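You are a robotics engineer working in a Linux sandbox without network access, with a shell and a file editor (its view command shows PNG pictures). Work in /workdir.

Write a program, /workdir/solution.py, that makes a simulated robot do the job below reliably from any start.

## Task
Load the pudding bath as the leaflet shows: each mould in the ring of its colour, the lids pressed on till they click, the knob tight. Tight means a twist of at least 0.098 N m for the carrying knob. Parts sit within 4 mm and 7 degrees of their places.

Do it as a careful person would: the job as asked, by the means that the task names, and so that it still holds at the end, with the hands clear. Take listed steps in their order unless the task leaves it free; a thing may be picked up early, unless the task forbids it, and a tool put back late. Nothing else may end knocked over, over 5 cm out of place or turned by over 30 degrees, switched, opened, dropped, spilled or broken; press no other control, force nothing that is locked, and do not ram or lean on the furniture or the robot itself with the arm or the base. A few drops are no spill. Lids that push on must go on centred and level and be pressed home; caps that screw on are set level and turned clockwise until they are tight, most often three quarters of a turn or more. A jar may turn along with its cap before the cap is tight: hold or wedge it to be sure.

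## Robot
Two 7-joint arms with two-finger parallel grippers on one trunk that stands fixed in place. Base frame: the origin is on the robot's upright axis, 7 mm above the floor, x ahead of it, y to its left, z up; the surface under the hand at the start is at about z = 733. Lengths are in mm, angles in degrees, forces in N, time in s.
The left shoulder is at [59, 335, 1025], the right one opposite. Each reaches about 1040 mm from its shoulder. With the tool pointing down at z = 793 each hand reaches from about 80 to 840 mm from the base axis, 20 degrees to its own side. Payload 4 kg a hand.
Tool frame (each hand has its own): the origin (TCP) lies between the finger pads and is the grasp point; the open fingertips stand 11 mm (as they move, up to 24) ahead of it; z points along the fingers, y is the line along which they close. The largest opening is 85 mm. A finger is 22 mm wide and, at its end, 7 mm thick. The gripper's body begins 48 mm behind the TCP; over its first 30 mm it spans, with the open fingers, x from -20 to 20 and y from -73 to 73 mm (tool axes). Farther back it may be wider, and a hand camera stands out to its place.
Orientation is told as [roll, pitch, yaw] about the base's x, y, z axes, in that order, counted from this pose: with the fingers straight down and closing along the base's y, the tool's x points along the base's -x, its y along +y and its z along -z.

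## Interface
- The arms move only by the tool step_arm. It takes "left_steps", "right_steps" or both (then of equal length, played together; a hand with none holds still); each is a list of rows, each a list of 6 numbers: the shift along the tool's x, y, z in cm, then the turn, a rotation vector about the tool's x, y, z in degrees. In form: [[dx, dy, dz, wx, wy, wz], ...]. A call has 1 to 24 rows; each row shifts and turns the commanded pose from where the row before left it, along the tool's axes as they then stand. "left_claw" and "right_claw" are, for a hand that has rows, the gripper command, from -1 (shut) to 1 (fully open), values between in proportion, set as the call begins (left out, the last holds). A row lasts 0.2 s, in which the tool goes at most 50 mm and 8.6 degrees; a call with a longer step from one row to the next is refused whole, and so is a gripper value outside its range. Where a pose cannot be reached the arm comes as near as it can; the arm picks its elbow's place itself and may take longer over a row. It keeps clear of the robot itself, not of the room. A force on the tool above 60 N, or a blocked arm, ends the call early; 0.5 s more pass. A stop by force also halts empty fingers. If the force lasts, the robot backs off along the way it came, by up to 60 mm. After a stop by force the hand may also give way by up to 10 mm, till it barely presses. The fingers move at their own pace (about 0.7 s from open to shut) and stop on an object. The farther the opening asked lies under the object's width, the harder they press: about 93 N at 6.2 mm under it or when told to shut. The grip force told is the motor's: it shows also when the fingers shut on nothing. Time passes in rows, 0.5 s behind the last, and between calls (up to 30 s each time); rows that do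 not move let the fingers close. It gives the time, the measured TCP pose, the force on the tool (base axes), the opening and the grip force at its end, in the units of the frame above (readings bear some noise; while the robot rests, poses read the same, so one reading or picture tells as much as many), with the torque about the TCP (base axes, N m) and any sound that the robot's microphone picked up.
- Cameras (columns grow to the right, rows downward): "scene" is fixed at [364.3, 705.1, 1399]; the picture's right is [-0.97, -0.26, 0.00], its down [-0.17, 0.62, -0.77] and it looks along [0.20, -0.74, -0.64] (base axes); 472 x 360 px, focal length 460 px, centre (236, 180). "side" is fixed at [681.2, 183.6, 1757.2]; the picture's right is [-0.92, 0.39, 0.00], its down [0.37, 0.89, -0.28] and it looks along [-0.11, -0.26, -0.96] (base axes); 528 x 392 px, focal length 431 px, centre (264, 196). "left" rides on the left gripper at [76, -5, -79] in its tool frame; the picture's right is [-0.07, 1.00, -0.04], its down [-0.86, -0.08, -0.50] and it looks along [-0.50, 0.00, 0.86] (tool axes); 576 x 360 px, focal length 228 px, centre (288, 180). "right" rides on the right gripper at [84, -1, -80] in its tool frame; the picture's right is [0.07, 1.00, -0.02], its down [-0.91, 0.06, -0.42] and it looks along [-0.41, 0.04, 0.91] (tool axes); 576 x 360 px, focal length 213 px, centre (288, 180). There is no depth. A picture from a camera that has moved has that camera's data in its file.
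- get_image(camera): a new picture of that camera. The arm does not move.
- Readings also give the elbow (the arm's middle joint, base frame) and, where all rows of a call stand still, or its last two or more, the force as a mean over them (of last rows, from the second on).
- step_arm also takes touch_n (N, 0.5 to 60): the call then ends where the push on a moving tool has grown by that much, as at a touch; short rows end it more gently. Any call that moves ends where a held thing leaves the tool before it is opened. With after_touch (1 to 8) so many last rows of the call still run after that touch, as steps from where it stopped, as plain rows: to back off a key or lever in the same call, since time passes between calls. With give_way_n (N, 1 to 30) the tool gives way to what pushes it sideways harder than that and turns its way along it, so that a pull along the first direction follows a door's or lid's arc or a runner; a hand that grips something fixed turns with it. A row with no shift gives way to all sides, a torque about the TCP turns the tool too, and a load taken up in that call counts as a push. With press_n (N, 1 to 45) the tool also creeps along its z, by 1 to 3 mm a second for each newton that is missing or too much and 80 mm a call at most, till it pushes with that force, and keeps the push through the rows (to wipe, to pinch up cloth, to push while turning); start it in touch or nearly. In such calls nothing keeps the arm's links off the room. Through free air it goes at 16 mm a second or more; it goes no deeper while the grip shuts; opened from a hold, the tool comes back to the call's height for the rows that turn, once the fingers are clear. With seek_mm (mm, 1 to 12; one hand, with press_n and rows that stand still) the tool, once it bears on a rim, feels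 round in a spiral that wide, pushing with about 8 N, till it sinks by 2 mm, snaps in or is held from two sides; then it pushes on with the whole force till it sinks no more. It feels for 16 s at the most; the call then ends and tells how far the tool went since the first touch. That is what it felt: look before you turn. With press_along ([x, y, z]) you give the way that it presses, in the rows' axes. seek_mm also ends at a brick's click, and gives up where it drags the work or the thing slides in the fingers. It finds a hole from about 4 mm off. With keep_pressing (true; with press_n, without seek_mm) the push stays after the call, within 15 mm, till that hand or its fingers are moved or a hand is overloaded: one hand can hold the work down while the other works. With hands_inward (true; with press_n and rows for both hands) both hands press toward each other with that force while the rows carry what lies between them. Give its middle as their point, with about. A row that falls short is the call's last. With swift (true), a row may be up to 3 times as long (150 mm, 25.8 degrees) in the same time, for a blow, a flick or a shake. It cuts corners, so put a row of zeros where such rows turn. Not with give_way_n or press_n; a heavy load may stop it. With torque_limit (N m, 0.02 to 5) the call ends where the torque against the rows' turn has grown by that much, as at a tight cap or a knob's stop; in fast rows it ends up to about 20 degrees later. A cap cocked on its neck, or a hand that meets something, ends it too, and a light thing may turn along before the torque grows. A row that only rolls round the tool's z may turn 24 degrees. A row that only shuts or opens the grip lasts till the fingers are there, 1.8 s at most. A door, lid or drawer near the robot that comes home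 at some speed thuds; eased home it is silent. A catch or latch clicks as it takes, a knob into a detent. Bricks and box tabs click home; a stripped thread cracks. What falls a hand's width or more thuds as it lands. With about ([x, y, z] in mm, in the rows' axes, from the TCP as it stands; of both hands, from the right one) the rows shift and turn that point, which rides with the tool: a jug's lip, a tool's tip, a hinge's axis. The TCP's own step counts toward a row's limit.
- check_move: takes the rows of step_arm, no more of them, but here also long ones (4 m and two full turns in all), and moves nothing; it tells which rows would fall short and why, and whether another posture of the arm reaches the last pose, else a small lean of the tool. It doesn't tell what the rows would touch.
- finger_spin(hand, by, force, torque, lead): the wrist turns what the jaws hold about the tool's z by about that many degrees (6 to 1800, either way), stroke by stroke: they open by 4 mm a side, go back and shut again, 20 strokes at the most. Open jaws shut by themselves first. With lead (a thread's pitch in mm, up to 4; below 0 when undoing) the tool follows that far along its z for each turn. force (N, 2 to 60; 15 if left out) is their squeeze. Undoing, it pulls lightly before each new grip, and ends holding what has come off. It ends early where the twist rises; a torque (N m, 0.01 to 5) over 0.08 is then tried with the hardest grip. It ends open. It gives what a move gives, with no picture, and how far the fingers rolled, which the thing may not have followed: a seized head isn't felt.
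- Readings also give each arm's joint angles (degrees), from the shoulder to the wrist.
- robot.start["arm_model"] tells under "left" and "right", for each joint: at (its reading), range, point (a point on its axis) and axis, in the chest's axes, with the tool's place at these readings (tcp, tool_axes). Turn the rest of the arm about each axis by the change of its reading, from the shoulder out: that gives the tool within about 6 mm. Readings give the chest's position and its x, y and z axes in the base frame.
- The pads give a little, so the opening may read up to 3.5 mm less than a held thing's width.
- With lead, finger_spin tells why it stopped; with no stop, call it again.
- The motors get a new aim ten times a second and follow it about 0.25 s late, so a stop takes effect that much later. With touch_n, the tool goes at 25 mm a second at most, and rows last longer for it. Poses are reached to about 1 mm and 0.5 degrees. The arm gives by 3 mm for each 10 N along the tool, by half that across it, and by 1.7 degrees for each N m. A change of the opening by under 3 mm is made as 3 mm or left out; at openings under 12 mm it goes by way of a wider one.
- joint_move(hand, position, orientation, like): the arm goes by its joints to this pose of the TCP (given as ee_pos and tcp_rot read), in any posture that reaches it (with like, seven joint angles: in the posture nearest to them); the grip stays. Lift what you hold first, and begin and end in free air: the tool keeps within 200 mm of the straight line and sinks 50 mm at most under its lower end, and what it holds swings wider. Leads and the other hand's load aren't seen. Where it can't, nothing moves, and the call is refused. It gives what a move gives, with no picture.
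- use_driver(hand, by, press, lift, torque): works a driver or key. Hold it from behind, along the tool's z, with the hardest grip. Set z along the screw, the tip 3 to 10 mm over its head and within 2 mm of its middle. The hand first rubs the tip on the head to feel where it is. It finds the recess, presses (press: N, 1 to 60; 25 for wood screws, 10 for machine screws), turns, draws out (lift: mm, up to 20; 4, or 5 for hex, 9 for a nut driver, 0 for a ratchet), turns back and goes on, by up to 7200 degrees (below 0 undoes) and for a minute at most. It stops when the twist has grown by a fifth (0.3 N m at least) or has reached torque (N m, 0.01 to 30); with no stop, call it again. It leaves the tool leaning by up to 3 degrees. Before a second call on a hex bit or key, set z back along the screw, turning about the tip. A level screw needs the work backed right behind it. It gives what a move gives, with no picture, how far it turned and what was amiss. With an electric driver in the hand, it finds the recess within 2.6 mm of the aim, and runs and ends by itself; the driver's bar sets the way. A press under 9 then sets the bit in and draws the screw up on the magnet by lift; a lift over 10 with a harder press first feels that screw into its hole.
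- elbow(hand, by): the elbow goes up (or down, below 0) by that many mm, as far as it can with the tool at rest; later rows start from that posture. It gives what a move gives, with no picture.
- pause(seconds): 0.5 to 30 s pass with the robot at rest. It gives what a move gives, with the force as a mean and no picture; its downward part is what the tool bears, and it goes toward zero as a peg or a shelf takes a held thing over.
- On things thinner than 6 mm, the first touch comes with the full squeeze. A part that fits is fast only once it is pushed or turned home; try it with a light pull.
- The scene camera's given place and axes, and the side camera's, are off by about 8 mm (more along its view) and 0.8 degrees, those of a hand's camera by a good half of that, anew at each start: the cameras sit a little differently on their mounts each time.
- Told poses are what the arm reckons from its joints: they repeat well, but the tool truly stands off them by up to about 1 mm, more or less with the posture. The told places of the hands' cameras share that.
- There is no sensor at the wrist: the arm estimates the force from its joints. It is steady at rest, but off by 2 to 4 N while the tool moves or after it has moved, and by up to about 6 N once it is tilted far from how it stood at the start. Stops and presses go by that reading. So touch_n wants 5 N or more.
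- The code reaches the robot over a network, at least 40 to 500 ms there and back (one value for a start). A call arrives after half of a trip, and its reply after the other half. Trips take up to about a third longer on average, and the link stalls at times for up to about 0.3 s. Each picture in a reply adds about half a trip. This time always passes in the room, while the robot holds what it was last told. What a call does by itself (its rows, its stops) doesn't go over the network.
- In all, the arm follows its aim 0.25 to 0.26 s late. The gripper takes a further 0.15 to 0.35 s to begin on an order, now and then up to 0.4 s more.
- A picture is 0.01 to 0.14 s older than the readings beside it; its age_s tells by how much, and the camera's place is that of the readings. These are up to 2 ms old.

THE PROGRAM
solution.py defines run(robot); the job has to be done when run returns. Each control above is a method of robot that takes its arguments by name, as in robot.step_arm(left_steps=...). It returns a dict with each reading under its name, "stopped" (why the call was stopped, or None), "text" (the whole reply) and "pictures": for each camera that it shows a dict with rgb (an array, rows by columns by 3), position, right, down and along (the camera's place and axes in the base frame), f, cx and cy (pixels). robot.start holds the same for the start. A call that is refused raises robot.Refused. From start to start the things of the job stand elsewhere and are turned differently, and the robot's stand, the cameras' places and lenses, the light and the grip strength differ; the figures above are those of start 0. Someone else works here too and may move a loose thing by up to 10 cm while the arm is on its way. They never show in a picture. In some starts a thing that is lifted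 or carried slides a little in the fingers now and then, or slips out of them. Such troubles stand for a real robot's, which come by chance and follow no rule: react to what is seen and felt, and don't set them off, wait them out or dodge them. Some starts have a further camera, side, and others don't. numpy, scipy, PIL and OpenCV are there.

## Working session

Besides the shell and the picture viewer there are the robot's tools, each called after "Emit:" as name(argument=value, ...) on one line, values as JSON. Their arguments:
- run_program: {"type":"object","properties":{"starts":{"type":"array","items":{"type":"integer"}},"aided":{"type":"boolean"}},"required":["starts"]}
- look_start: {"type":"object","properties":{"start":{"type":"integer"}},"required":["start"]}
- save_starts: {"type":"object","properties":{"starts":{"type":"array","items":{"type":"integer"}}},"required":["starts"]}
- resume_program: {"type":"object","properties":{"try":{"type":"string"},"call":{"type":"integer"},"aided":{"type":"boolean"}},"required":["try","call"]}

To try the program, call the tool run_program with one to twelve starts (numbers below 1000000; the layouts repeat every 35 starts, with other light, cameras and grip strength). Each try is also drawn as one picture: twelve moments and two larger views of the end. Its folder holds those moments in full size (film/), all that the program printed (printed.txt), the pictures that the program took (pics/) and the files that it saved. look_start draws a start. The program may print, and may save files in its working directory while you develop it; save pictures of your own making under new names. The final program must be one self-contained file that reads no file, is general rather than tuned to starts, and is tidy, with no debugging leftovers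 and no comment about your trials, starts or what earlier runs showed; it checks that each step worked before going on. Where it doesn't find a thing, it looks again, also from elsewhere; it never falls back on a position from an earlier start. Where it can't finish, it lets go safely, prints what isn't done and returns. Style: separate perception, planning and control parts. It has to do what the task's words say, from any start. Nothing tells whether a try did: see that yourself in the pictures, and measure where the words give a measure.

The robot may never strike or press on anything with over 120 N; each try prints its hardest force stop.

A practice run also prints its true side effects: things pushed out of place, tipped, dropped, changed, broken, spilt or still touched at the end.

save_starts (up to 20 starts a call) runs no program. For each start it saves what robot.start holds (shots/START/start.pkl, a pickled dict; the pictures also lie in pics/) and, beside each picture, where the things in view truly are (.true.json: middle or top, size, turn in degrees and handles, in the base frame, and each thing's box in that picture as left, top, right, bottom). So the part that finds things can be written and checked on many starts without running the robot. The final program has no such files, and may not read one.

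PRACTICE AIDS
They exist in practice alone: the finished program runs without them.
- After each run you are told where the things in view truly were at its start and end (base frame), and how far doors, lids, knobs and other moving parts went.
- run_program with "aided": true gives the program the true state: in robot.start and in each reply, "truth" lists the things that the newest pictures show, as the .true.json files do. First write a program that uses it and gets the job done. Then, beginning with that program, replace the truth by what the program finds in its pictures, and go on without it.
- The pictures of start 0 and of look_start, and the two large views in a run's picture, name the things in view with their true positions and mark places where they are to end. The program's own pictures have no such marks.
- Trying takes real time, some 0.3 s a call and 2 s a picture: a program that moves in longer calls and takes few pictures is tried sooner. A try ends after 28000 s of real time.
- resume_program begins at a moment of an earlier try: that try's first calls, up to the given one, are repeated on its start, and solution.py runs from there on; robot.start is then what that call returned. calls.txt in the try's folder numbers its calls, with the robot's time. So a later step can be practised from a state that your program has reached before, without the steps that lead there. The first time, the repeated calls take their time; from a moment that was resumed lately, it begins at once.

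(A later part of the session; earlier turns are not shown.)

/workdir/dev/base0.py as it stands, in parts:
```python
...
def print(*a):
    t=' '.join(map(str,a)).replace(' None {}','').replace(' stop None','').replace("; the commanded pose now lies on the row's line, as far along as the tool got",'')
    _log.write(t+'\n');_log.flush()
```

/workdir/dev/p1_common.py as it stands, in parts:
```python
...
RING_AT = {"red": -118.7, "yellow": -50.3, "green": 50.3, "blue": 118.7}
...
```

Emit:
run_program(starts=[125,126,127,128,129,130,131,132,133,134,135,136])

```text
start 125: the program ran to its end; ended at 1223 s after 645 calls; force stops 0; side effects: none; picture: runs/051_start125/film.png
truly, at the start (base frame, mm): black iron pan middle [624.0, 18.0, 758.0], turned -88.0 degrees; mould rack middle [739.0, 4.0, 785.0], turned -87.0 degrees; red pudding mould middle [616.0, -199.0, 763.0], turned 66.0 degrees; yellow pudding mould middle [496.0, -169.0, 763.0], turned -118.0 degrees; green pudding mould middle [447.0, 196.0, 763.0], turned 129.0 degrees; blue pudding mould middle [508.0, -82.0, 763.0], turned -122.0 degrees; mould lid middle [710.0, 358.0, 751.0], turned 175.0 degrees; mould lid middle [673.0, 255.0, 751.0], turned 105.0 degrees; mould lid middle [749.0, -279.0, 751.0], turned 160.0 degrees; mould lid middle [468.0, 78.0, 751.0], turned 32.0 degrees; carrying knob middle [461.0, -324.0, 752.0], turned 158.0 degrees; lime pick middle [592.0, -324.0, 773.0], turned -55.0 degrees; lime pick middle [547.0, -354.0, 773.0], turned -55.0 degrees; lime pick middle [638.0, -291.0, 773.0], turned -55.0 degrees; tasting spoon middle [623.0, -367.0, 786.0], turned -55.0 degrees; tasting spoon middle [669.0, -334.0, 786.0], turned -55.0 degrees
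truly, at the end (base frame, mm): black iron pan middle [624.0, 18.0, 758.0], turned -88.0 degrees; mould rack middle [624.0, 18.0, 791.0], turned -89.0 degrees; red pudding mould middle [619.0, 132.0, 775.0], turned 145.0 degrees; yellow pudding mould middle [622.0, 67.0, 775.0], turned -98.0 degrees; green pudding mould middle [624.0, -31.0, 775.0], turned 104.0 degrees; blue pudding mould middle [628.0, -96.0, 775.0], turned -110.0 degrees; mould lid middle [628.0, -96.0, 806.0], turned 137.0 degrees; mould lid middle [619.0, 132.0, 806.0], turned 95.0 degrees; mould lid middle [624.0, -31.0, 806.0], turned -173.0 degrees; mould lid middle [622.0, 67.0, 806.0], turned 21.0 degrees; carrying knob middle [624.0, 18.0, 840.0], turned -124.0 degrees; lime pick middle [547.0, -354.0, 773.0], turned -55.0 degrees; tasting spoon middle [577.0, -399.0, 786.0], turned -55.0 degrees; orange pudding pot middle [514.0, -531.0, 766.0], turned -35.0 degrees; lime pick middle [592.0, -324.0, 773.0], turned -55.0 degrees; tasting spoon middle [623.0, -367.0, 786.0], turned -55.0 degrees
Mishap: the views of the rack do not agree.
The pudding bath is loaded.

start 126: the program ran to its end; ended at 1147 s after 536 calls; force stops 0; side effects: none; picture: runs/051_start126/film.png
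truly, at the start (base frame, mm): black iron pan middle [595.0, 127.0, 763.0], turned -84.0 degrees; mould rack middle [730.0, 133.0, 789.0], turned -81.0 degrees; red pudding mould middle [423.0, 213.0, 768.0], turned 22.0 degrees; yellow pudding mould middle [460.0, -27.0, 768.0], turned -37.0 degrees; green pudding mould middle [423.0, 56.0, 768.0], turned 46.0 degrees; blue pudding mould middle [634.0, 328.0, 768.0], turned -156.0 degrees; mould lid middle [702.0, 354.0, 756.0], turned 137.0 degrees; mould lid middle [327.0, 189.0, 756.0], turned -112.0 degrees; mould lid middle [781.0, -88.0, 756.0], turned -97.0 degrees; mould lid middle [606.0, -142.0, 756.0], turned -46.0 degrees; carrying knob middle [392.0, -135.0, 757.0], turned 95.0 degrees; lime pick middle [510.0, -294.0, 777.0], turned -66.0 degrees; lime pick middle [559.0, -272.0, 777.0], turned -66.0 degrees; lime pick middle [608.0, -251.0, 777.0], turned -66.0 degrees; tasting spoon middle [531.0, -343.0, 790.0], turned -66.0 degrees; tasting spoon middle [580.0, -322.0, 790.0], turned -66.0 degrees
truly, at the end (base frame, mm): black iron pan middle [594.0, 127.0, 763.0], turned -84.0 degrees; mould rack middle [593.0, 128.0, 795.0], turned -84.0 degrees; red pudding mould middle [582.0, 239.0, 780.0], turned 30.0 degrees; yellow pudding mould middle [590.0, 174.0, 780.0], turned -35.0 degrees; green pudding mould middle [598.0, 81.0, 780.0], turned 51.0 degrees; blue pudding mould middle [605.0, 18.0, 780.0], turned 142.0 degrees; mould lid middle [582.0, 239.0, 810.0], turned 125.0 degrees; mould lid middle [590.0, 174.0, 810.0], turned -105.0 degrees; mould lid middle [605.0, 18.0, 810.0], turned -125.0 degrees; mould lid middle [598.0, 81.0, 810.0], turned -18.0 degrees; carrying knob middle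 [593.0, 128.0, 842.0], turned 1.0 degrees; tasting spoon middle [531.0, -343.0, 790.0], turned -66.0 degrees; orange pudding pot middle [501.0, -429.0, 771.0], turned -63.0 degrees; lime pick middle [510.0, -294.0, 777.0], turned -66.0 degrees; tasting spoon middle [580.0, -322.0, 790.0], turned -66.0 degrees; lime pick middle [559.0, -272.0, 777.0], turned -66.0 degrees
The pudding bath is loaded.

start 127: the program ran to its end; ended at 1119 s after 572 calls; force stops 0; side effects: none; picture: runs/051_start127/film.png
truly, at the start (base frame, mm): black iron pan middle [648.0, 62.0, 756.0], turned -88.0 degrees; mould rack middle [752.0, 79.0, 783.0], turned -87.0 degrees; red pudding mould middle [361.0, 114.0, 761.0], turned 74.0 degrees; yellow pudding mould middle [553.0, 148.0, 761.0], turned -71.0 degrees; green pudding mould middle [445.0, -118.0, 761.0], turned -14.0 degrees; blue pudding mould middle [448.0, 114.0, 761.0], turned 171.0 degrees; mould lid middle [425.0, 271.0, 749.0], turned -142.0 degrees; mould lid middle [694.0, 299.0, 749.0], turned 80.0 degrees; mould lid middle [708.0, -153.0, 749.0], turned -99.0 degrees; mould lid middle [620.0, -217.0, 749.0], turned -135.0 degrees; carrying knob middle [788.0, -209.0, 750.0], turned 16.0 degrees; lime pick middle [584.0, -299.0, 771.0], turned -96.0 degrees; tasting spoon middle [580.0, -351.0, 784.0], turned -96.0 degrees; lime pick middle [639.0, -304.0, 771.0], turned -96.0 degrees; tasting spoon middle [635.0, -356.0, 784.0], turned -96.0 degrees; lime pick middle [694.0, -310.0, 771.0], turned -96.0 degrees
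truly, at the end (base frame, mm): black iron pan middle [648.0, 62.0, 756.0], turned -88.0 degrees; mould rack middle [648.0, 61.0, 788.0], turned -88.0 degrees; red pudding mould middle [643.0, 172.0, 773.0], turned 86.0 degrees; yellow pudding mould middle [647.0, 108.0, 773.0], turned -93.0 degrees; green pudding mould middle [650.0, 13.0, 773.0], turned 5.0 degrees; blue pudding mould middle [652.0, -50.0, 773.0], turned 164.0 degrees; mould lid middle [652.0, -50.0, 803.0], turned -166.0 degrees; mould lid middle [643.0, 172.0, 803.0], turned 72.0 degrees; mould lid middle [647.0, 108.0, 803.0], turned -82.0 degrees; mould lid middle [650.0, 13.0, 803.0], turned -105.0 degrees; carrying knob middle [648.0, 61.0, 836.0], turned -31.0 degrees; orange pudding pot middle [511.0, -474.0, 764.0], turned -53.0 degrees; tasting spoon middle [580.0, -351.0, 784.0], turned -96.0 degrees; lime pick middle [584.0, -299.0, 771.0], turned -96.0 degrees; tasting spoon middle [635.0, -356.0, 784.0], turned -96.0 degrees; pink pudding pot middle [527.0, -579.0, 764.0], turned -119.0 degrees
Mishap: the red mould is not where it was.
The pudding bath is loaded.

start 128: the program ran to its end; ended at 926 s after 487 calls; force stops 0; side effects: none; picture: runs/051_start128/film.png
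truly, at the start (base frame, mm): black iron pan middle [642.0, 57.0, 760.0], turned -93.0 degrees; mould rack middle [745.0, 72.0, 788.0], turned -94.0 degrees; red pudding mould middle [797.0, -209.0, 765.0], turned 138.0 degrees; yellow pudding mould middle [608.0, 335.0, 765.0], turned -33.0 degrees; green pudding mould middle [560.0, 191.0, 765.0], turned 100.0 degrees; blue pudding mould middle [545.0, 28.0, 765.0], turned 67.0 degrees; mould lid middle [454.0, 149.0, 753.0], turned -178.0 degrees; mould lid middle [435.0, 39.0, 753.0], turned 17.0 degrees; mould lid middle [470.0, -116.0, 753.0], turned 26.0 degrees; mould lid middle [563.0, -178.0, 753.0], turned -162.0 degrees; carrying knob middle [456.0, 307.0, 754.0], turned 41.0 degrees; lime pick middle [576.0, -315.0, 774.0], turned -67.0 degrees; lime pick middle [626.0, -293.0, 774.0], turned -66.0 degrees; lime pick middle [677.0, -271.0, 774.0], turned -67.0 degrees; tasting spoon middle [597.0, -362.0, 787.0], turned -67.0 degrees; tasting spoon middle [647.0, -340.0, 787.0], turned -67.0 degrees
truly, at the end (base frame, mm): black iron pan middle [642.0, 57.0, 760.0], turned -93.0 degrees; mould rack middle [641.0, 56.0, 793.0], turned -93.0 degrees; red pudding mould middle [646.0, 169.0, 777.0], turned -163.0 degrees; yellow pudding mould middle [643.0, 104.0, 777.0], turned -85.0 degrees; green pudding mould middle [638.0, 8.0, 777.0], turned 69.0 degrees; blue pudding mould middle [637.0, -57.0, 777.0], turned 71.0 degrees; mould lid middle [646.0, 169.0, 808.0], turned -175.0 degrees; mould lid middle [643.0, 104.0, 808.0], turned 15.0 degrees; mould lid middle [637.0, -57.0, 808.0], turned 20.0 degrees; mould lid middle [638.0, 8.0, 808.0], turned -143.0 degrees; carrying knob middle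 [641.0, 56.0, 842.0], turned -135.0 degrees; orange pudding pot middle [469.0, -434.0, 766.0], turned -145.0 degrees; lime pick middle [576.0, -315.0, 774.0], turned -67.0 degrees; tasting spoon middle [597.0, -362.0, 787.0], turned -67.0 degrees; pink pudding pot middle [458.0, -573.0, 766.0], turned -82.0 degrees; lime pick middle [626.0, -293.0, 774.0], turned -66.0 degrees
The pudding bath is loaded.

start 129: the program ran to its end; ended at 951 s after 536 calls; force stops 0; side effects: none; picture: runs/051_start129/film.png
truly, at the start (base frame, mm): black iron pan middle [660.0, -139.0, 755.0], turned 82.0 degrees; mould rack middle [769.0, -132.0, 783.0], turned -97.0 degrees; red pudding mould middle [525.0, -206.0, 760.0], turned -151.0 degrees; yellow pudding mould middle [690.0, 113.0, 760.0], turned 175.0 degrees; green pudding mould middle [419.0, -156.0, 760.0], turned -150.0 degrees; blue pudding mould middle [501.0, -90.0, 760.0], turned 46.0 degrees; mould lid middle [544.0, 59.0, 748.0], turned -32.0 degrees; mould lid middle [570.0, -45.0, 748.0], turned 78.0 degrees; mould lid middle [350.0, -284.0, 748.0], turned 138.0 degrees; mould lid middle [540.0, -404.0, 748.0], turned 32.0 degrees; carrying knob middle [665.0, -397.0, 749.0], turned 84.0 degrees; lime pick middle [566.0, -502.0, 770.0], turned -105.0 degrees; tasting spoon middle [550.0, -555.0, 784.0], turned -105.0 degrees; lime pick middle [618.0, -518.0, 770.0], turned -105.0 degrees; tasting spoon middle [605.0, -570.0, 784.0], turned -105.0 degrees; lime pick middle [675.0, -533.0, 770.0], turned -105.0 degrees
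truly, at the end (base frame, mm): black iron pan middle [660.0, -139.0, 755.0], turned 82.0 degrees; mould rack middle [660.0, -140.0, 789.0], turned -99.0 degrees; red pudding mould middle [678.0, -25.0, 773.0], turned -145.0 degrees; yellow pudding mould middle [668.0, -91.0, 773.0], turned 139.0 degrees; green pudding mould middle [653.0, -189.0, 773.0], turned -147.0 degrees; blue pudding mould middle [644.0, -256.0, 773.0], turned 52.0 degrees; mould lid middle [668.0, -91.0, 804.0], turned -40.0 degrees; mould lid middle [678.0, -25.0, 804.0], turned 75.0 degrees; mould lid middle [644.0, -256.0, 804.0], turned 133.0 degrees; mould lid middle [653.0, -189.0, 804.0], turned 63.0 degrees; carrying knob middle [660.0, -140.0, 839.0], turned 112.0 degrees; lime pick middle [566.0, -502.0, 770.0], turned -105.0 degrees; tasting spoon middle [550.0, -555.0, 784.0], turned -105.0 degrees; orange pudding pot middle [456.0, -612.0, 761.0], turned -48.0 degrees; lime pick middle [618.0, -518.0, 770.0], turned -105.0 degrees; tasting spoon middle [605.0, -570.0, 784.0], turned -105.0 degrees
Mishap: the rack slipped out of the fingers.
The pudding bath is loaded.

start 130: the program ran to its end; ended at 1134 s after 582 calls; force stops 0; side effects: none; picture: runs/051_start130/film.png
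truly, at the start (base frame, mm): black iron pan middle [618.0, 62.0, 753.0], turned -88.0 degrees; mould rack middle [750.0, 39.0, 780.0], turned -99.0 degrees; red pudding mould middle [512.0, -42.0, 758.0], turned -53.0 degrees; yellow pudding mould middle [749.0, 324.0, 758.0], turned 0.0 degrees; green pudding mould middle [490.0, 91.0, 758.0], turned 31.0 degrees; blue pudding mould middle [401.0, -67.0, 758.0], turned -101.0 degrees; mould lid middle [474.0, 217.0, 747.0], turned 170.0 degrees; mould lid middle [678.0, 299.0, 747.0], turned -101.0 degrees; mould lid middle [419.0, -175.0, 747.0], turned -22.0 degrees; mould lid middle [728.0, -152.0, 747.0], turned -52.0 degrees; carrying knob middle [834.0, -185.0, 747.0], turned -129.0 degrees; lime pick middle [534.0, -259.0, 770.0], turned -96.0 degrees; tasting spoon middle [529.0, -316.0, 783.0], turned -96.0 degrees; lime pick middle [592.0, -264.0, 770.0], turned -96.0 degrees; tasting spoon middle [586.0, -322.0, 783.0], turned -96.0 degrees; lime pick middle [649.0, -274.0, 770.0], turned -96.0 degrees
truly, at the end (base frame, mm): black iron pan middle [618.0, 62.0, 753.0], turned -88.0 degrees; mould rack middle [618.0, 62.0, 786.0], turned -88.0 degrees; red pudding mould middle [614.0, 174.0, 770.0], turned -31.0 degrees; yellow pudding mould middle [617.0, 110.0, 770.0], turned -43.0 degrees; green pudding mould middle [619.0, 14.0, 770.0], turned 20.0 degrees; blue pudding mould middle [623.0, -49.0, 770.0], turned -96.0 degrees; mould lid middle [617.0, 110.0, 800.0], turned 146.0 degrees; mould lid middle [614.0, 174.0, 800.0], turned -109.0 degrees; mould lid middle [623.0, -49.0, 800.0], turned -23.0 degrees; mould lid middle [619.0, 14.0, 800.0], turned -71.0 degrees; carrying knob middle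 [618.0, 62.0, 833.0], turned 55.0 degrees; orange pudding pot middle [485.0, -449.0, 758.0], turned -129.0 degrees; tasting spoon middle [529.0, -316.0, 783.0], turned -96.0 degrees; pink pudding pot middle [460.0, -543.0, 758.0], turned -150.0 degrees; lime pick middle [534.0, -259.0, 770.0], turned -96.0 degrees; lime pick middle [592.0, -264.0, 770.0], turned -96.0 degrees
The pudding bath is loaded.

start 131: the program ran to its end; ended at 1050 s after 502 calls; force stops 0; side effects: none; picture: runs/051_start131/film.png
truly, at the start (base frame, mm): black iron pan middle [662.0, 33.0, 766.0], turned -90.0 degrees; mould rack middle [774.0, 50.0, 795.0], turned -87.0 degrees; red pudding mould middle [569.0, -19.0, 772.0], turned 138.0 degrees; yellow pudding mould middle [428.0, -76.0, 772.0], turned -132.0 degrees; green pudding mould middle [382.0, 105.0, 772.0], turned 48.0 degrees; blue pudding mould middle [563.0, 73.0, 772.0], turned 50.0 degrees; mould lid middle [860.0, -197.0, 759.0], turned 114.0 degrees; mould lid middle [468.0, 9.0, 759.0], turned 6.0 degrees; mould lid middle [511.0, -238.0, 759.0], turned 12.0 degrees; mould lid middle [754.0, -234.0, 759.0], turned -26.0 degrees; carrying knob middle [445.0, 208.0, 760.0], turned -167.0 degrees; lime pick middle [575.0, -369.0, 781.0], turned -41.0 degrees; lime pick middle [615.0, -324.0, 781.0], turned -41.0 degrees; lime pick middle [652.0, -282.0, 781.0], turned -41.0 degrees; tasting spoon middle [616.0, -402.0, 794.0], turned -41.0 degrees; tasting spoon middle [653.0, -360.0, 794.0], turned -41.0 degrees
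truly, at the end (base frame, mm): black iron pan middle [662.0, 33.0, 766.0], turned -90.0 degrees; mould rack middle [662.0, 34.0, 801.0], turned -90.0 degrees; red pudding mould middle [662.0, 155.0, 785.0], turned 150.0 degrees; yellow pudding mould middle [662.0, 84.0, 785.0], turned -125.0 degrees; green pudding mould middle [662.0, -17.0, 785.0], turned 45.0 degrees; blue pudding mould middle [662.0, -84.0, 785.0], turned 51.0 degrees; mould lid middle [662.0, -17.0, 817.0], turned 123.0 degrees; mould lid middle [662.0, 155.0, 817.0], turned 27.0 degrees; mould lid middle [662.0, -84.0, 817.0], turned 13.0 degrees; mould lid middle [662.0, 84.0, 817.0], turned 98.0 degrees; carrying knob middle [662.0, 34.0, 852.0], turned 28.0 degrees; lime pick middle [575.0, -369.0, 781.0], turned -41.0 degrees; tasting spoon middle [616.0, -402.0, 794.0], turned -41.0 degrees; orange pudding pot middle [549.0, -534.0, 770.0], turned -34.0 degrees; lime pick middle [615.0, -324.0, 781.0], turned -41.0 degrees; tasting spoon middle [653.0, -360.0, 794.0], turned -41.0 degrees
Mishap: the green mould slipped out of the fingers.
The pudding bath is loaded.

start 132: the program ran to its end; ended at 1255 s after 599 calls; force stops 0; side effects: none; picture: runs/051_start132/film.png
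truly, at the start (base frame, mm): black iron pan middle [640.0, -22.0, 767.0], turned -87.0 degrees; mould rack middle [757.0, 206.0, 793.0], turned 83.0 degrees; red pudding mould middle [458.0, 106.0, 771.0], turned -105.0 degrees; yellow pudding mould middle [461.0, -184.0, 771.0], turned -15.0 degrees; green pudding mould middle [526.0, -45.0, 771.0], turned 169.0 degrees; blue pudding mould middle [503.0, 296.0, 771.0], turned -37.0 degrees; mould lid middle [786.0, -72.0, 760.0], turned -129.0 degrees; mould lid middle [404.0, 194.0, 760.0], turned 14.0 degrees; mould lid middle [568.0, 264.0, 760.0], turned -89.0 degrees; mould lid middle [445.0, -75.0, 760.0], turned -143.0 degrees; carrying knob middle [724.0, -245.0, 761.0], turned -1.0 degrees; lime pick middle [611.0, -270.0, 783.0], turned -45.0 degrees; lime pick middle [571.0, -311.0, 783.0], turned -45.0 degrees; lime pick middle [530.0, -351.0, 783.0], turned -45.0 degrees; tasting spoon middle [649.0, -307.0, 797.0], turned -45.0 degrees; tasting spoon middle [609.0, -348.0, 797.0], turned -45.0 degrees
truly, at the end (base frame, mm): black iron pan middle [640.0, -22.0, 767.0], turned -87.0 degrees; mould rack middle [640.0, -22.0, 799.0], turned -87.0 degrees; red pudding mould middle [634.0, 89.0, 784.0], turned -99.0 degrees; yellow pudding mould middle [638.0, 25.0, 784.0], turned 17.0 degrees; green pudding mould middle [643.0, -68.0, 784.0], turned 174.0 degrees; blue pudding mould middle [646.0, -130.0, 784.0], turned -66.0 degrees; mould lid middle [638.0, 25.0, 813.0], turned -107.0 degrees; mould lid middle [646.0, -130.0, 813.0], turned -18.0 degrees; mould lid middle [634.0, 89.0, 813.0], turned -103.0 degrees; mould lid middle [643.0, -68.0, 813.0], turned -138.0 degrees; carrying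 knob middle [640.0, -22.0, 846.0], turned 23.0 degrees; lime pick middle [530.0, -351.0, 783.0], turned -45.0 degrees; tasting spoon middle [568.0, -388.0, 797.0], turned -45.0 degrees; orange pudding pot middle [524.0, -459.0, 775.0], turned -135.0 degrees; lime pick middle [571.0, -311.0, 783.0], turned -45.0 degrees; tasting spoon middle [609.0, -348.0, 797.0], turned -45.0 degrees
The pudding bath is loaded.

start 133: the program ran to its end; ended at 1162 s after 551 calls; force stops 0; side effects: none; picture: runs/051_start133/film.png
truly, at the start (base frame, mm): black iron pan middle [676.0, 24.0, 754.0], turned -86.0 degrees; mould rack middle [789.0, 29.0, 783.0], turned -84.0 degrees; red pudding mould middle [445.0, 46.0, 759.0], turned 15.0 degrees; yellow pudding mould middle [569.0, 43.0, 759.0], turned -157.0 degrees; green pudding mould middle [515.0, -106.0, 759.0], turned 47.0 degrees; blue pudding mould middle [727.0, 280.0, 759.0], turned 65.0 degrees; mould lid middle [552.0, 214.0, 747.0], turned 128.0 degrees; mould lid middle [483.0, 276.0, 747.0], turned 25.0 degrees; mould lid middle [639.0, -208.0, 747.0], turned 84.0 degrees; mould lid middle [853.0, -272.0, 747.0], turned 20.0 degrees; carrying knob middle [771.0, -222.0, 748.0], turned 126.0 degrees; lime pick middle [667.0, -334.0, 768.0], turned -76.0 degrees; tasting spoon middle [678.0, -387.0, 781.0], turned -76.0 degrees; lime pick middle [719.0, -323.0, 768.0], turned -76.0 degrees; orange pudding pot middle [590.0, -497.0, 760.0], turned -93.0 degrees; tasting spoon middle [732.0, -374.0, 781.0], turned -76.0 degrees
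truly, at the end (base frame, mm): black iron pan middle [676.0, 24.0, 754.0], turned -87.0 degrees; mould rack middle [676.0, 24.0, 789.0], turned -87.0 degrees; red pudding mould middle [668.0, 144.0, 772.0], turned 25.0 degrees; yellow pudding mould middle [673.0, 75.0, 772.0], turned -172.0 degrees; green pudding mould middle [678.0, -27.0, 772.0], turned 61.0 degrees; blue pudding mould middle [684.0, -95.0, 772.0], turned 68.0 degrees; mould lid middle [668.0, 144.0, 805.0], turned 128.0 degrees; mould lid middle [673.0, 75.0, 805.0], turned 0.0 degrees; mould lid middle [678.0, -27.0, 805.0], turned 108.0 degrees; mould lid middle [684.0, -95.0, 805.0], turned 68.0 degrees; carrying knob middle [676.0, 24.0, 840.0], turned -59.0 degrees; orange pudding pot middle [590.0, -497.0, 760.0], turned -93.0 degrees; lime pick middle [667.0, -334.0, 768.0], turned -76.0 degrees; tasting spoon middle [678.0, -387.0, 781.0], turned -76.0 degrees; lime pick middle [719.0, -323.0, 768.0], turned -76.0 degrees; tasting spoon middle [732.0, -374.0, 781.0], turned -76.0 degrees
Mishap: the views of the rack do not agree.
The pudding bath is loaded.

start 134: the program ran to its end; ended at 1117 s after 476 calls; force stops 0; side effects: none; picture: runs/051_start134/film.png
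truly, at the start (base frame, mm): black iron pan middle [674.0, 23.0, 765.0], turned -81.0 degrees; mould rack middle [800.0, 11.0, 792.0], turned -91.0 degrees; red pudding mould middle [573.0, -124.0, 770.0], turned 69.0 degrees; yellow pudding mould middle [545.0, 128.0, 770.0], turned 107.0 degrees; green pudding mould middle [444.0, -267.0, 770.0], turned 46.0 degrees; blue pudding mould middle [488.0, 171.0, 770.0], turned -92.0 degrees; mould lid middle [565.0, 251.0, 759.0], turned 110.0 degrees; mould lid middle [735.0, -197.0, 759.0], turned -91.0 degrees; mould lid middle [527.0, -257.0, 759.0], turned 176.0 degrees; mould lid middle [628.0, -289.0, 759.0], turned 9.0 degrees; carrying knob middle [461.0, 0.0, 759.0], turned -4.0 degrees; lime pick middle [575.0, -372.0, 779.0], turned -94.0 degrees; lime pick middle [629.0, -376.0, 779.0], turned -94.0 degrees; tasting spoon middle [573.0, -423.0, 792.0], turned -94.0 degrees; tasting spoon middle [627.0, -426.0, 792.0], turned -94.0 degrees; lime pick middle [683.0, -379.0, 779.0], turned -94.0 degrees
truly, at the end (base frame, mm): black iron pan middle [674.0, 23.0, 765.0], turned -81.0 degrees; mould rack middle [674.0, 22.0, 798.0], turned -82.0 degrees; red pudding mould middle [657.0, 132.0, 782.0], turned 89.0 degrees; yellow pudding mould middle [667.0, 69.0, 782.0], turned 103.0 degrees; green pudding mould middle [680.0, -25.0, 782.0], turned 93.0 degrees; blue pudding mould middle [690.0, -88.0, 782.0], turned -91.0 degrees; mould lid middle [657.0, 132.0, 812.0], turned 100.0 degrees; mould lid middle [667.0, 69.0, 812.0], turned -38.0 degrees; mould lid middle [690.0, -88.0, 812.0], turned -174.0 degrees; mould lid middle [680.0, -25.0, 812.0], turned 55.0 degrees; carrying knob middle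 [674.0, 22.0, 845.0], turned 88.0 degrees; tasting spoon middle [573.0, -423.0, 792.0], turned -94.0 degrees; lime pick middle [575.0, -372.0, 779.0], turned -94.0 degrees; orange pudding pot middle [529.0, -524.0, 771.0], turned -152.0 degrees; tasting spoon middle [627.0, -426.0, 792.0], turned -94.0 degrees; lime pick middle [629.0, -376.0, 779.0], turned -94.0 degrees
The pudding bath is loaded.

start 135: the program ran to its end; ended at 1049 s after 520 calls; force stops 0; side effects: none; picture: runs/051_start135/film.png
truly, at the start (base frame, mm): black iron pan middle [639.0, 10.0, 758.0], turned -93.0 degrees; mould rack middle [751.0, 26.0, 787.0], turned -88.0 degrees; red pudding mould middle [341.0, -68.0, 763.0], turned 176.0 degrees; yellow pudding mould middle [377.0, 51.0, 763.0], turned 67.0 degrees; green pudding mould middle [530.0, 197.0, 763.0], turned -61.0 degrees; blue pudding mould middle [664.0, 251.0, 763.0], turned 74.0 degrees; mould lid middle [715.0, -213.0, 751.0], turned 62.0 degrees; mould lid middle [498.0, 109.0, 751.0], turned -162.0 degrees; mould lid middle [462.0, -167.0, 751.0], turned 117.0 degrees; mould lid middle [556.0, -264.0, 751.0], turned -73.0 degrees; carrying knob middle [550.0, 40.0, 752.0], turned 100.0 degrees; lime pick middle [579.0, -375.0, 772.0], turned -88.0 degrees; lime pick middle [632.0, -375.0, 772.0], turned -88.0 degrees; tasting spoon middle [579.0, -429.0, 785.0], turned -88.0 degrees; lime pick middle [688.0, -373.0, 772.0], turned -88.0 degrees; tasting spoon middle [635.0, -427.0, 785.0], turned -88.0 degrees
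truly, at the end (base frame, mm): black iron pan middle [639.0, 10.0, 758.0], turned -93.0 degrees; mould rack middle [639.0, 10.0, 792.0], turned -94.0 degrees; red pudding mould middle [646.0, 127.0, 776.0], turned -155.0 degrees; yellow pudding mould middle [642.0, 60.0, 776.0], turned 60.0 degrees; green pudding mould middle [636.0, -38.0, 776.0], turned -94.0 degrees; blue pudding mould middle [632.0, -106.0, 776.0], turned 35.0 degrees; mould lid middle [642.0, 60.0, 808.0], turned 95.0 degrees; mould lid middle [646.0, 127.0, 808.0], turned -163.0 degrees; mould lid middle [636.0, -38.0, 808.0], turned 124.0 degrees; mould lid middle [632.0, -106.0, 808.0], turned -63.0 degrees; carrying knob middle [639.0, 10.0, 842.0], turned -169.0 degrees; orange pudding pot middle [452.0, -490.0, 763.0], turned -75.0 degrees; tasting spoon middle [579.0, -429.0, 785.0], turned -88.0 degrees; lime pick middle [579.0, -375.0, 772.0], turned -88.0 degrees; lime pick middle [632.0, -375.0, 772.0], turned -88.0 degrees; tasting spoon middle [635.0, -427.0, 785.0], turned -88.0 degrees
The pudding bath is loaded.

start 136: the program ran to its end; ended at 1378 s after 640 calls; force stops 0; side effects: none; picture: runs/051_start136/film.png
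truly, at the start (base frame, mm): black iron pan middle [611.0, -20.0, 750.0], turned -69.0 degrees; mould rack middle [747.0, 13.0, 777.0], turned 97.0 degrees; red pudding mould middle [642.0, 221.0, 754.0], turned 16.0 degrees; yellow pudding mould middle [504.0, -77.0, 754.0], turned -134.0 degrees; green pudding mould middle [435.0, -146.0, 754.0], turned 76.0 degrees; blue pudding mould middle [445.0, 19.0, 754.0], turned -179.0 degrees; mould lid middle [371.0, 86.0, 743.0], turned -44.0 degrees; mould lid middle [450.0, 181.0, 743.0], turned 72.0 degrees; mould lid middle [571.0, -322.0, 743.0], turned 14.0 degrees; mould lid middle [721.0, -255.0, 743.0], turned -163.0 degrees; carrying knob middle [650.0, -338.0, 744.0], turned 144.0 degrees; lime pick middle [590.0, -429.0, 765.0], turned -71.0 degrees; lime pick middle [642.0, -413.0, 765.0], turned -71.0 degrees; tasting spoon middle [605.0, -481.0, 778.0], turned -71.0 degrees; lime pick middle [695.0, -395.0, 765.0], turned -71.0 degrees; tasting spoon middle [659.0, -463.0, 778.0], turned -71.0 degrees
truly, at the end (base frame, mm): black iron pan middle [611.0, -20.0, 750.0], turned -69.0 degrees; mould rack middle [611.0, -21.0, 782.0], turned -70.0 degrees; red pudding mould middle [571.0, 84.0, 767.0], turned 0.0 degrees; yellow pudding mould middle [595.0, 23.0, 767.0], turned -125.0 degrees; green pudding mould middle [627.0, -66.0, 767.0], turned 111.0 degrees; blue pudding mould middle [652.0, -126.0, 767.0], turned -170.0 degrees; mould lid middle [595.0, 23.0, 797.0], turned -34.0 degrees; mould lid middle [571.0, 84.0, 797.0], turned 66.0 degrees; mould lid middle [652.0, -126.0, 797.0], turned 32.0 degrees; mould lid middle [627.0, -66.0, 797.0], turned -168.0 degrees; carrying knob middle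 [611.0, -21.0, 831.0], turned 158.0 degrees; orange pudding pot middle [550.0, -586.0, 756.0], turned -68.0 degrees; spoon caddy middle [650.0, -435.0, 740.0], turned -71.0 degrees; lime pick middle [695.0, -395.0, 765.0], turned -71.0 degrees; tasting spoon middle [713.0, -445.0, 778.0], turned -71.0 degrees; pink pudding pot middle [552.0, -683.0, 756.0], turned -43.0 degrees
Mishap: the lid is not where it was.
The pudding bath is loaded.
```

```bash
cd /workdir/dev && cat meas.py | head -60; ls /workdir/runs/051_start125 | head; cat /workdir/runs/051_start125/printed.txt; head -60 /workdir/runs/051_start125/calls.txt | cut -c1-170
```

```text
import numpy as np
from lib import RING_AT
D={20:([624,18,-88],[624,17],[[620,131],[622,66],[624,-31],[628,-96]]),
21:([595,127,-84],[594,127],[[583,237],[591,173],[600,79],[606,17]]),
22:([648,62,-88],[648,61],[[643,172],[646,109],[650,14],[651,-50]]),
23:([642,57,-93],[641,56],[[646,170],[644,104],[639,8],[636,-59]]),
24:([660,-139,-98],[659,-139],[[677,-23],[667,-90],[652,-188],[643,-255]]),
25:([618,62,-88],[616,61],[[611,172],[616,109],[618,15],[622,-50]]),
26:([662,33,-90],[662,32],[[663,151],[663,84],[662,-19],[662,-87]]),
27:([640,-22,-87],[638,-23],[[632,85],[637,24],[641,-70],[645,-133]]),
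28:([676,24,-86],[675,23],[[667,143],[671,74],[678,-26],[683,-96]]),
29:([674,23,-81],[673,23],[[656,134],[667,70],[679,-24],[689,-87]]),
30:([637,9,-95],[637,9],[[646,124],[641,58],[633,-41],[629,-109]]),
31:([611,-20,-69],[610,-21],[[571,84],[594,24],[627,-66],[650,-126]])}
x=np.array(list(RING_AT.values()))
for k,(p,r,m) in D.items():
    m=np.array(m,float);s=np.linalg.norm(m[0]-m[3])/abs(x[0]-x[3]);a=np.radians(p[2])
    ideal=np.array(p[:2])+s*x[:,None]*[np.cos(a),np.sin(a)]
    print(k,'rack off %.1f'%np.hypot(r[0]-p[0],r[1]-p[1]),'moulds off',np.linalg.norm(m-ideal,axis=1).round(1))
calls.txt
film
film.png
pics
printed.txt
solution.py
Mishap: the views of the rack do not agree.
The pudding bath is loaded.
1 3.2 s step_arm
2 6.1 s step_arm
3 9.3 s step_arm
4 12.2 s step_arm
5 14.6 s step_arm
6 14.7 s get_image
7 16.5 s step_arm
8 16.5 s get_image
9 18.7 s step_arm
10 18.7 s get_image
11 20.3 s step_arm
12 20.4 s get_image
13 22.0 s step_arm
14 22.0 s get_image
15 23.4 s step_arm
16 23.5 s get_image
17 25.1 s step_arm
18 25.1 s get_image
19 27.7 s step_arm
20 27.8 s get_image
21 30.0 s step_arm
22 32.1 s step_arm
23 32.2 s get_image
24 34.0 s step_arm
25 34.0 s get_image
26 36.0 s step_arm
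27 36.1 s get_image
28 37.7 s step_arm
29 37.7 s get_image
30 39.3 s step_arm
31 39.4 s get_image
32 40.8 s step_arm
33 40.8 s get_image
34 42.4 s step_arm
35 42.5 s get_image
36 45.1 s step_arm
37 45.1 s get_image
38 51.5 s step_arm
39 55.3 s step_arm
40 55.3 s get_image
41 58.1 s step_arm
42 58.2 s get_image
43 61.0 s step_arm
44 61.0 s get_image
45 63.2 s step_arm
46 63.3 s get_image
47 65.5 s step_arm
48 65.5 s get_image
49 68.4 s step_arm
50 68.4 s get_image
51 71.2 s step_arm
52 71.3 s get_image
53 73.0 s step_arm
54 75.8 s step_arm
55 78.6 s step_arm
56 80.9 s step_arm
57 81.0 s get_image
58 82.8 s step_arm
59 82.8 s get_image
60 84.8 s step_arm
```

View /workdir/runs/051_start129/film.png

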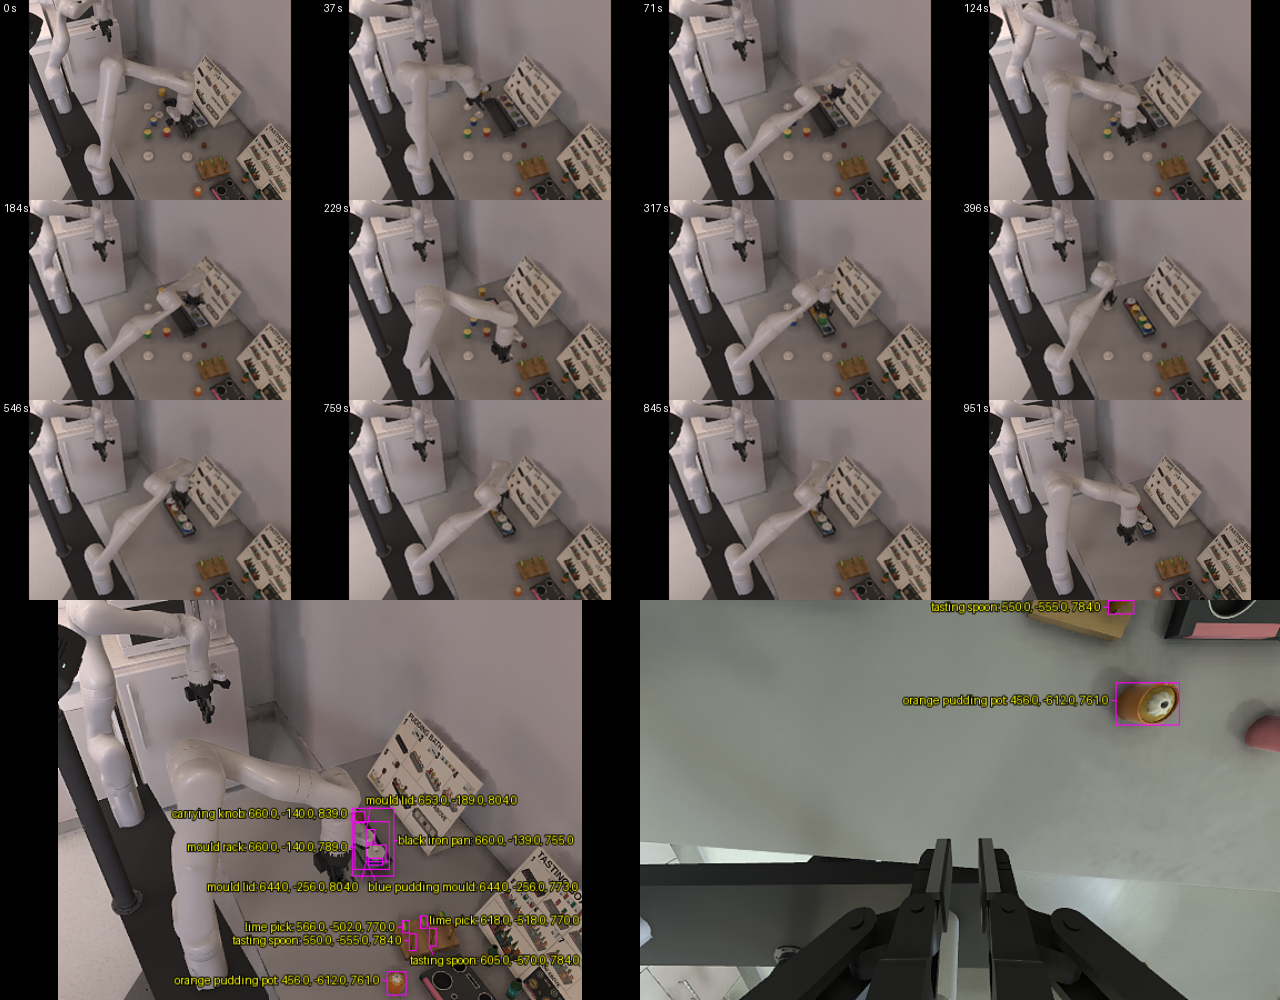

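```bash
cd /workdir/dev && cat lib.py; ls /workdir/runs/051_start125/pics | head -130 | tr '\n' ' '; echo; ls /workdir/runs/051_start133/pics | grep png | head -70 | tr '\n' ' '
cat > meas2.py <<'E'
import numpy as np
from lib import RING_AT
D={125:([624,18,-88],[624,18,-89],[[619,132],[622,67],[624,-31],[628,-96]]),
126:([594,127,-84],[593,128,-84],[[582,239],[590,174],[598,81],[605,18]]),
127:([648,62,-88],[648,61,-88],[[643,172],[647,108],[650,13],[652,-50]]),
128:([642,57,-93],[641,56,-93],[[646,169],[643,104],[638,8],[637,-57]]),
129:([660,-139,-98],[660,-140,-99],[[678,-25],[668,-91],[653,-189],[644,-256]]),
130:([618,62,-88],[618,62,-88],[[614,174],[617,110],[619,14],[623,-49]]),
131:([662,33,-90],[662,34,-90],[[662,155],[662,84],[662,-17],[662,-84]]),
132:([640,-22,-87],[640,-22,-87],[[634,89],[638,25],[643,-68],[646,-130]]),
133:([676,24,-87],[676,24,-87],[[668,144],[673,75],[678,-27],[684,-95]]),
134:([674,23,-81],[674,22,-82],[[657,132],[667,69],[680,-25],[690,-88]]),
135:([639,10,-93],[639,10,-94],[[646,127],[642,60],[636,-38],[632,-106]]),
136:([611,-20,-69],[611,-21,-70],[[571,84],[595,23],[627,-66],[652,-126]])}
x=np.array(list(RING_AT.values()))
for k,(p,r,m) in D.items():
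    m=np.array(m,float);s=np.linalg.norm(m[0]-m[3])/abs(x[0]-x[3]);a=np.radians(p[2])
    ideal=np.array(p[:2])+s*x[:,None]*[np.cos(a),np.sin(a)]
    print(k,'rack off %.1f'%np.hypot(r[0]-p[0],r[1]-p[1]),'moulds off',np.linalg.norm(m-ideal,axis=1).round(1))
E
python meas2.py
```

```text
import os;os.environ["OMP_NUM_THREADS"]="1";os.environ["OPENBLAS_NUM_THREADS"]="1"
import os,pickle,json,glob,sys,time,re
D=os.path.dirname(os.path.abspath(__file__))
for f in sorted(glob.glob(D+'/p[1-5]_*.py')): exec(compile(open(f).read(),f,'exec'))
IDS=list(range(20))+[35,36,37,38,44,49,52,70,87,105]
def truth(i):
    d={}
    for f in glob.glob(f'/workdir/shots/{i}/pics/*.true.json'):
        for t in json.load(open(f))['things']: d[(t['name'],tuple(t['centre']))]=t
    return list(d.values())
def rmat(rpy): return Rotation.from_euler('xyz',rpy,degrees=True).as_matrix()@np.diag([-1.,1,-1])
def mkview(eye,h,pic,rd):
    v=View(eye,pic,np.array(rd[h+'_ee_pos']),rmat(rd[h+'_tcp_rot']),rd[h+'_finger_gap']);v.raw=pic['rgb'];return v
def short(n):
    return {'black iron pan':'pan','mould rack':'rack','mould lid':'lid','carrying knob':'knob'}.get(n,n.replace(' pudding mould',' mould'))
def nearest(tr,th):
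    c=[t for t in tr if short(t['name'])==th.name]
    return min(c,key=lambda t:apart(t['centre'],th.foot)) if c else None
def save(ims,cols,fn):
    ims=list(ims)
    while len(ims)%cols: ims.append(ims[0]*0)
    cv2.imwrite(fn,np.vstack([np.hstack(ims[i:i+cols]) for i in range(0,len(ims),cols)])[...,::-1])
def overlay(v,th,size=(300,300),pad=10,reach=2.5,others=(),text='',marks=True,edges=None):
    edges=edges or contours
    uv=np.concatenate([v.project(th.at(c[0])) for c in edges(th,v)])
    lo=np.maximum(uv.min(0)-pad,0);hi=np.minimum(uv.max(0)+pad,[576,360]);Z=min(size[0]/(hi-lo)[0],size[1]/(hi-lo)[1])
    im=cv2.warpAffine(np.nan_to_num(v.rgb,nan=.1),np.array([[Z,0,-lo[0]*Z],[0,Z,-lo[1]*Z]]),size,flags=cv2.INTER_CUBIC)
    im=np.clip(im*150,0,255).astype(np.uint8)
    if marks:
        for q in (uv-lo)*Z: cv2.circle(im,tuple(np.rint(q).astype(int)),1,(255,0,255),-1)
        for q in (Trace(v,th,reach,others,edges).pixels-lo)*Z: cv2.circle(im,tuple(np.rint(q).astype(int)),1,(0,255,255),-1)
    cv2.putText(im,text,(2,10),0,.36,(255,255,0));return im
def load(run):
    R=pickle.load(open(glob.glob(f'/workdir/runs/{run}/rec.pkl')[0],'rb'))
    for r in R: r['pic']['rgb']=cv2.imdecode(r['png'],1)
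    return R
def rv(r,eyes): return mkview(eyes[r['hand']],r['hand'],r['pic'],r['rd'])
def alltruth(R):
    d={}
    for r in R:
        for t in r['truth'] or []: d[(t['name'],tuple(t['centre']))]=t
    return list(d.values())
def tthing(t,sc):
    n=short(t['name']).split()
    return Thing(n[-1],np.r_[t['centre'][:2],t['foot_top_z'][0]],sc,turned(t['yaw']*UP),n[0] if len(n)>1 else '')
def surveyed(pat='01[12]_*'):
    cal=pickle.load(open('/workdir/dev/cal2.pkl','rb'))
    for run,(h,off,foot,yaw,s) in cal.items():
        R=load(run);tr=alltruth(R);eyes={k:Eye() for k in SIDE};vs=[rv(r,eyes) for r in R];eyes[h].offset=off
        yield run,R,tr,vs,Thing('rack',foot,s,turned(yaw*UP))
def eyes_of(run):
    eyes={k:Eye() for k in SIDE};h=None;s=None
    for l in open(f'/workdir/runs/{run}/log.txt'):
        m=re.search(r' pic \d+ (\w+)',l)
        if m:h=m[1]
        if '= calibrate' in l and not eyes[h].calibrated:
            z=float(re.search(r'rack \[.*?, .*?, (.*?)\]',l)[1]);first=s is None;s=float(re.search(r' s (\S+)',l)[1])
            eyes[h]=Eye(np.array(l[l.rindex('[')+1:l.rindex(']')].split(),float),z-(0 if first or z<T+3 else PAN_FLOOR*s),True);T=eyes[h].table
    for e in eyes.values():
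        if not e.calibrated: e.table=T
    return eyes,s
def jobs(*pats):
    for pat in pats:
        for d in sorted(glob.glob('/workdir/runs/'+pat)):
            run=os.path.basename(d);eyes,s=eyes_of(run);yield run,load(run),eyes,s
def rough(r,eyes):
    e=eyes[r['hand']];c=e.calibrated;e.calibrated=False;v=rv(r,eyes);e.calibrated=c;return v
def pmap(f,items):
    import multiprocessing as mp
    cv2.setNumThreads(1)
    with mp.get_context('fork').Pool(2) as p: return p.map(f,items,1)
def runs(*pats): return [os.path.basename(d) for pat in pats for d in sorted(glob.glob('/workdir/runs/'+pat))]
def plain_views(run,start,eyes,lo,hi,gap=None):
    st=pickle.load(open(f'/workdir/shots/{start}/start.pkl','rb'));out=[]
    for j in sorted(glob.glob(f'/workdir/runs/{run}/pics/*.json')):
        n,h=os.path.basename(j)[:-5].split('_',1)
        if h not in SIDE or not lo<=int(n)<=hi: continue
        c=json.load(open(j));c['rgb']=cv2.imread(j[:-5]+'.png')[...,::-1];p=st['pictures'][h]
        A=lambda c:Rotation.from_matrix(np.array([c['right'],c['down'],c['along']],float).T).as_matrix()
        M=A(c)@A(p).T;axes=M@rmat(st[h+'_tcp_rot']);tcp=np.array(c['position'])+M@(np.array(st[h+'_ee_pos'])-p['position'])
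        v=View(eyes[h],c,tcp,axes,gap or NARROW);v.raw=c['rgb'];v.n=int(n);out.append(v)
    return out
000_left.json 000_left.png 000_right.json 000_right.png 000_scene.json 000_scene.png 000_side.json 000_side.png 008_left.json 008_left.png 010_left.json 010_left.png 013_left.json 013_left.png 015_left.json 015_left.png 017_left.json 017_left.png 019_left.json 019_left.png 022_left.json 022_left.png 024_left.json 024_left.png 028_right.json 028_right.png 030_right.json 030_right.png 032_right.json 032_right.png 035_right.json 035_right.png 037_right.json 037_right.png 039_right.json 039_right.png 041_right.json 041_right.png 044_right.json 044_right.png 048_left.json 048_left.png 051_left.json 051_left.png 053_left.json 053_left.png 056_left.json 056_left.png 058_left.json 058_left.png 061_left.json 061_left.png 063_left.json 063_left.png 070_left.json 070_left.png 072_left.json 072_left.png 074_left.json 074_left.png 077_left.json 077_left.png 079_left.json 079_left.png 081_left.json 081_left.png 083_left.json 083_left.png 086_left.json 086_left.png 089_right.json 089_right.png 092_right.json 092_right.png 094_right.json 094_right.png 096_right.json 096_right.png 099_right.json 099_right.png 101_right.json 101_right.png 103_right.json 103_right.png 106_right.json 106_right.png 110_left.json 110_left.png 113_left.json 113_left.png 115_left.json 115_left.png 117_left.json 117_left.png 120_left.json 120_left.png 122_left.json 122_left.png 124_left.json 124_left.png 128_left.json 128_left.png 131_left.json 131_left.png 138_left.json 138_left.png 150_right.json 150_right.png 152_right.json 152_right.png 154_right.json 154_right.png 156_right.json 156_right.png 158_right.json 158_right.png 161_right.json 161_right.png 163_right.json 163_right.png 168_left.json 168_left.png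 172_right.json 172_right.png 180_right.json 180_right.png 182_right.json 182_right.png 190_right.json 190_right.png 
000_left.png 000_right.png 000_scene.png 000_side.png 008_left.png 010_left.png 013_left.png 015_left.png 018_left.png 020_left.png 022_left.png 025_left.png 029_right.png 031_right.png 033_right.png 036_right.png 038_right.png 041_right.png 043_right.png 046_right.png 050_left.png 053_left.png 055_left.png 058_left.png 060_left.png 063_left.png 065_left.png 072_left.png 074_left.png 077_left.png 079_left.png 082_left.png 084_left.png 086_left.png 089_left.png 092_right.png 095_right.png 097_right.png 099_right.png 102_right.png 104_right.png 106_right.png 109_right.png 112_right.png 114_right.png 116_right.png 119_right.png 121_right.png 123_right.png 126_right.png 130_right.png 133_right.png 140_right.png 152_left.png 154_left.png 156_left.png 158_left.png 161_left.png 163_left.png 165_left.png 169_left.png 171_left.png 178_left.png 180_left.png 189_left.png 191_left.png 198_left.png 200_left.png 209_left.png 212_right.png 125 rack off 0.0 moulds off [1.  0.8 1.8 0. ]
126 rack off 1.4 moulds off [1.6 0.9 1.2 1.6]
127 rack off 1.0 moulds off [1.5 1.2 2.  1. ]
128 rack off 1.4 moulds off [2.1 1.7 1.9 1.4]
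129 rack off 1.0 moulds off [2.4 1.5 1.  1.4]
130 rack off 0.0 moulds off [0.5 1.  1.  1.2]
131 rack off 1.0 moulds off [2.5 0.4 0.6 2.5]
132 rack off 0.0 moulds off [1.5 0.7 0.7 1.5]
133 rack off 0.0 moulds off [1.8 0.5 0.7 1.8]
134 rack off 1.0 moulds off [0.9 0.7 2.  1.8]
135 rack off 0.0 moulds off [1.  0.7 1.4 1. ]
136 rack off 1.0 moulds off [1.1 1.9 1.8 1.1]
```

Emit:
save_starts(starts=[125,133,127,136])

```text
shots/125: start.pkl, pics/000_scene.true.json, pics/000_right.true.json, pics/000_left.true.json, pics/000_side.true.json
shots/133: start.pkl, pics/000_scene.true.json, pics/000_right.true.json, pics/000_left.true.json, pics/000_side.true.json
shots/127: start.pkl, pics/000_scene.true.json, pics/000_right.true.json, pics/000_left.true.json, pics/000_side.true.json
shots/136: start.pkl, pics/000_scene.true.json, pics/000_right.true.json, pics/000_left.true.json, pics/000_side.true.json
```

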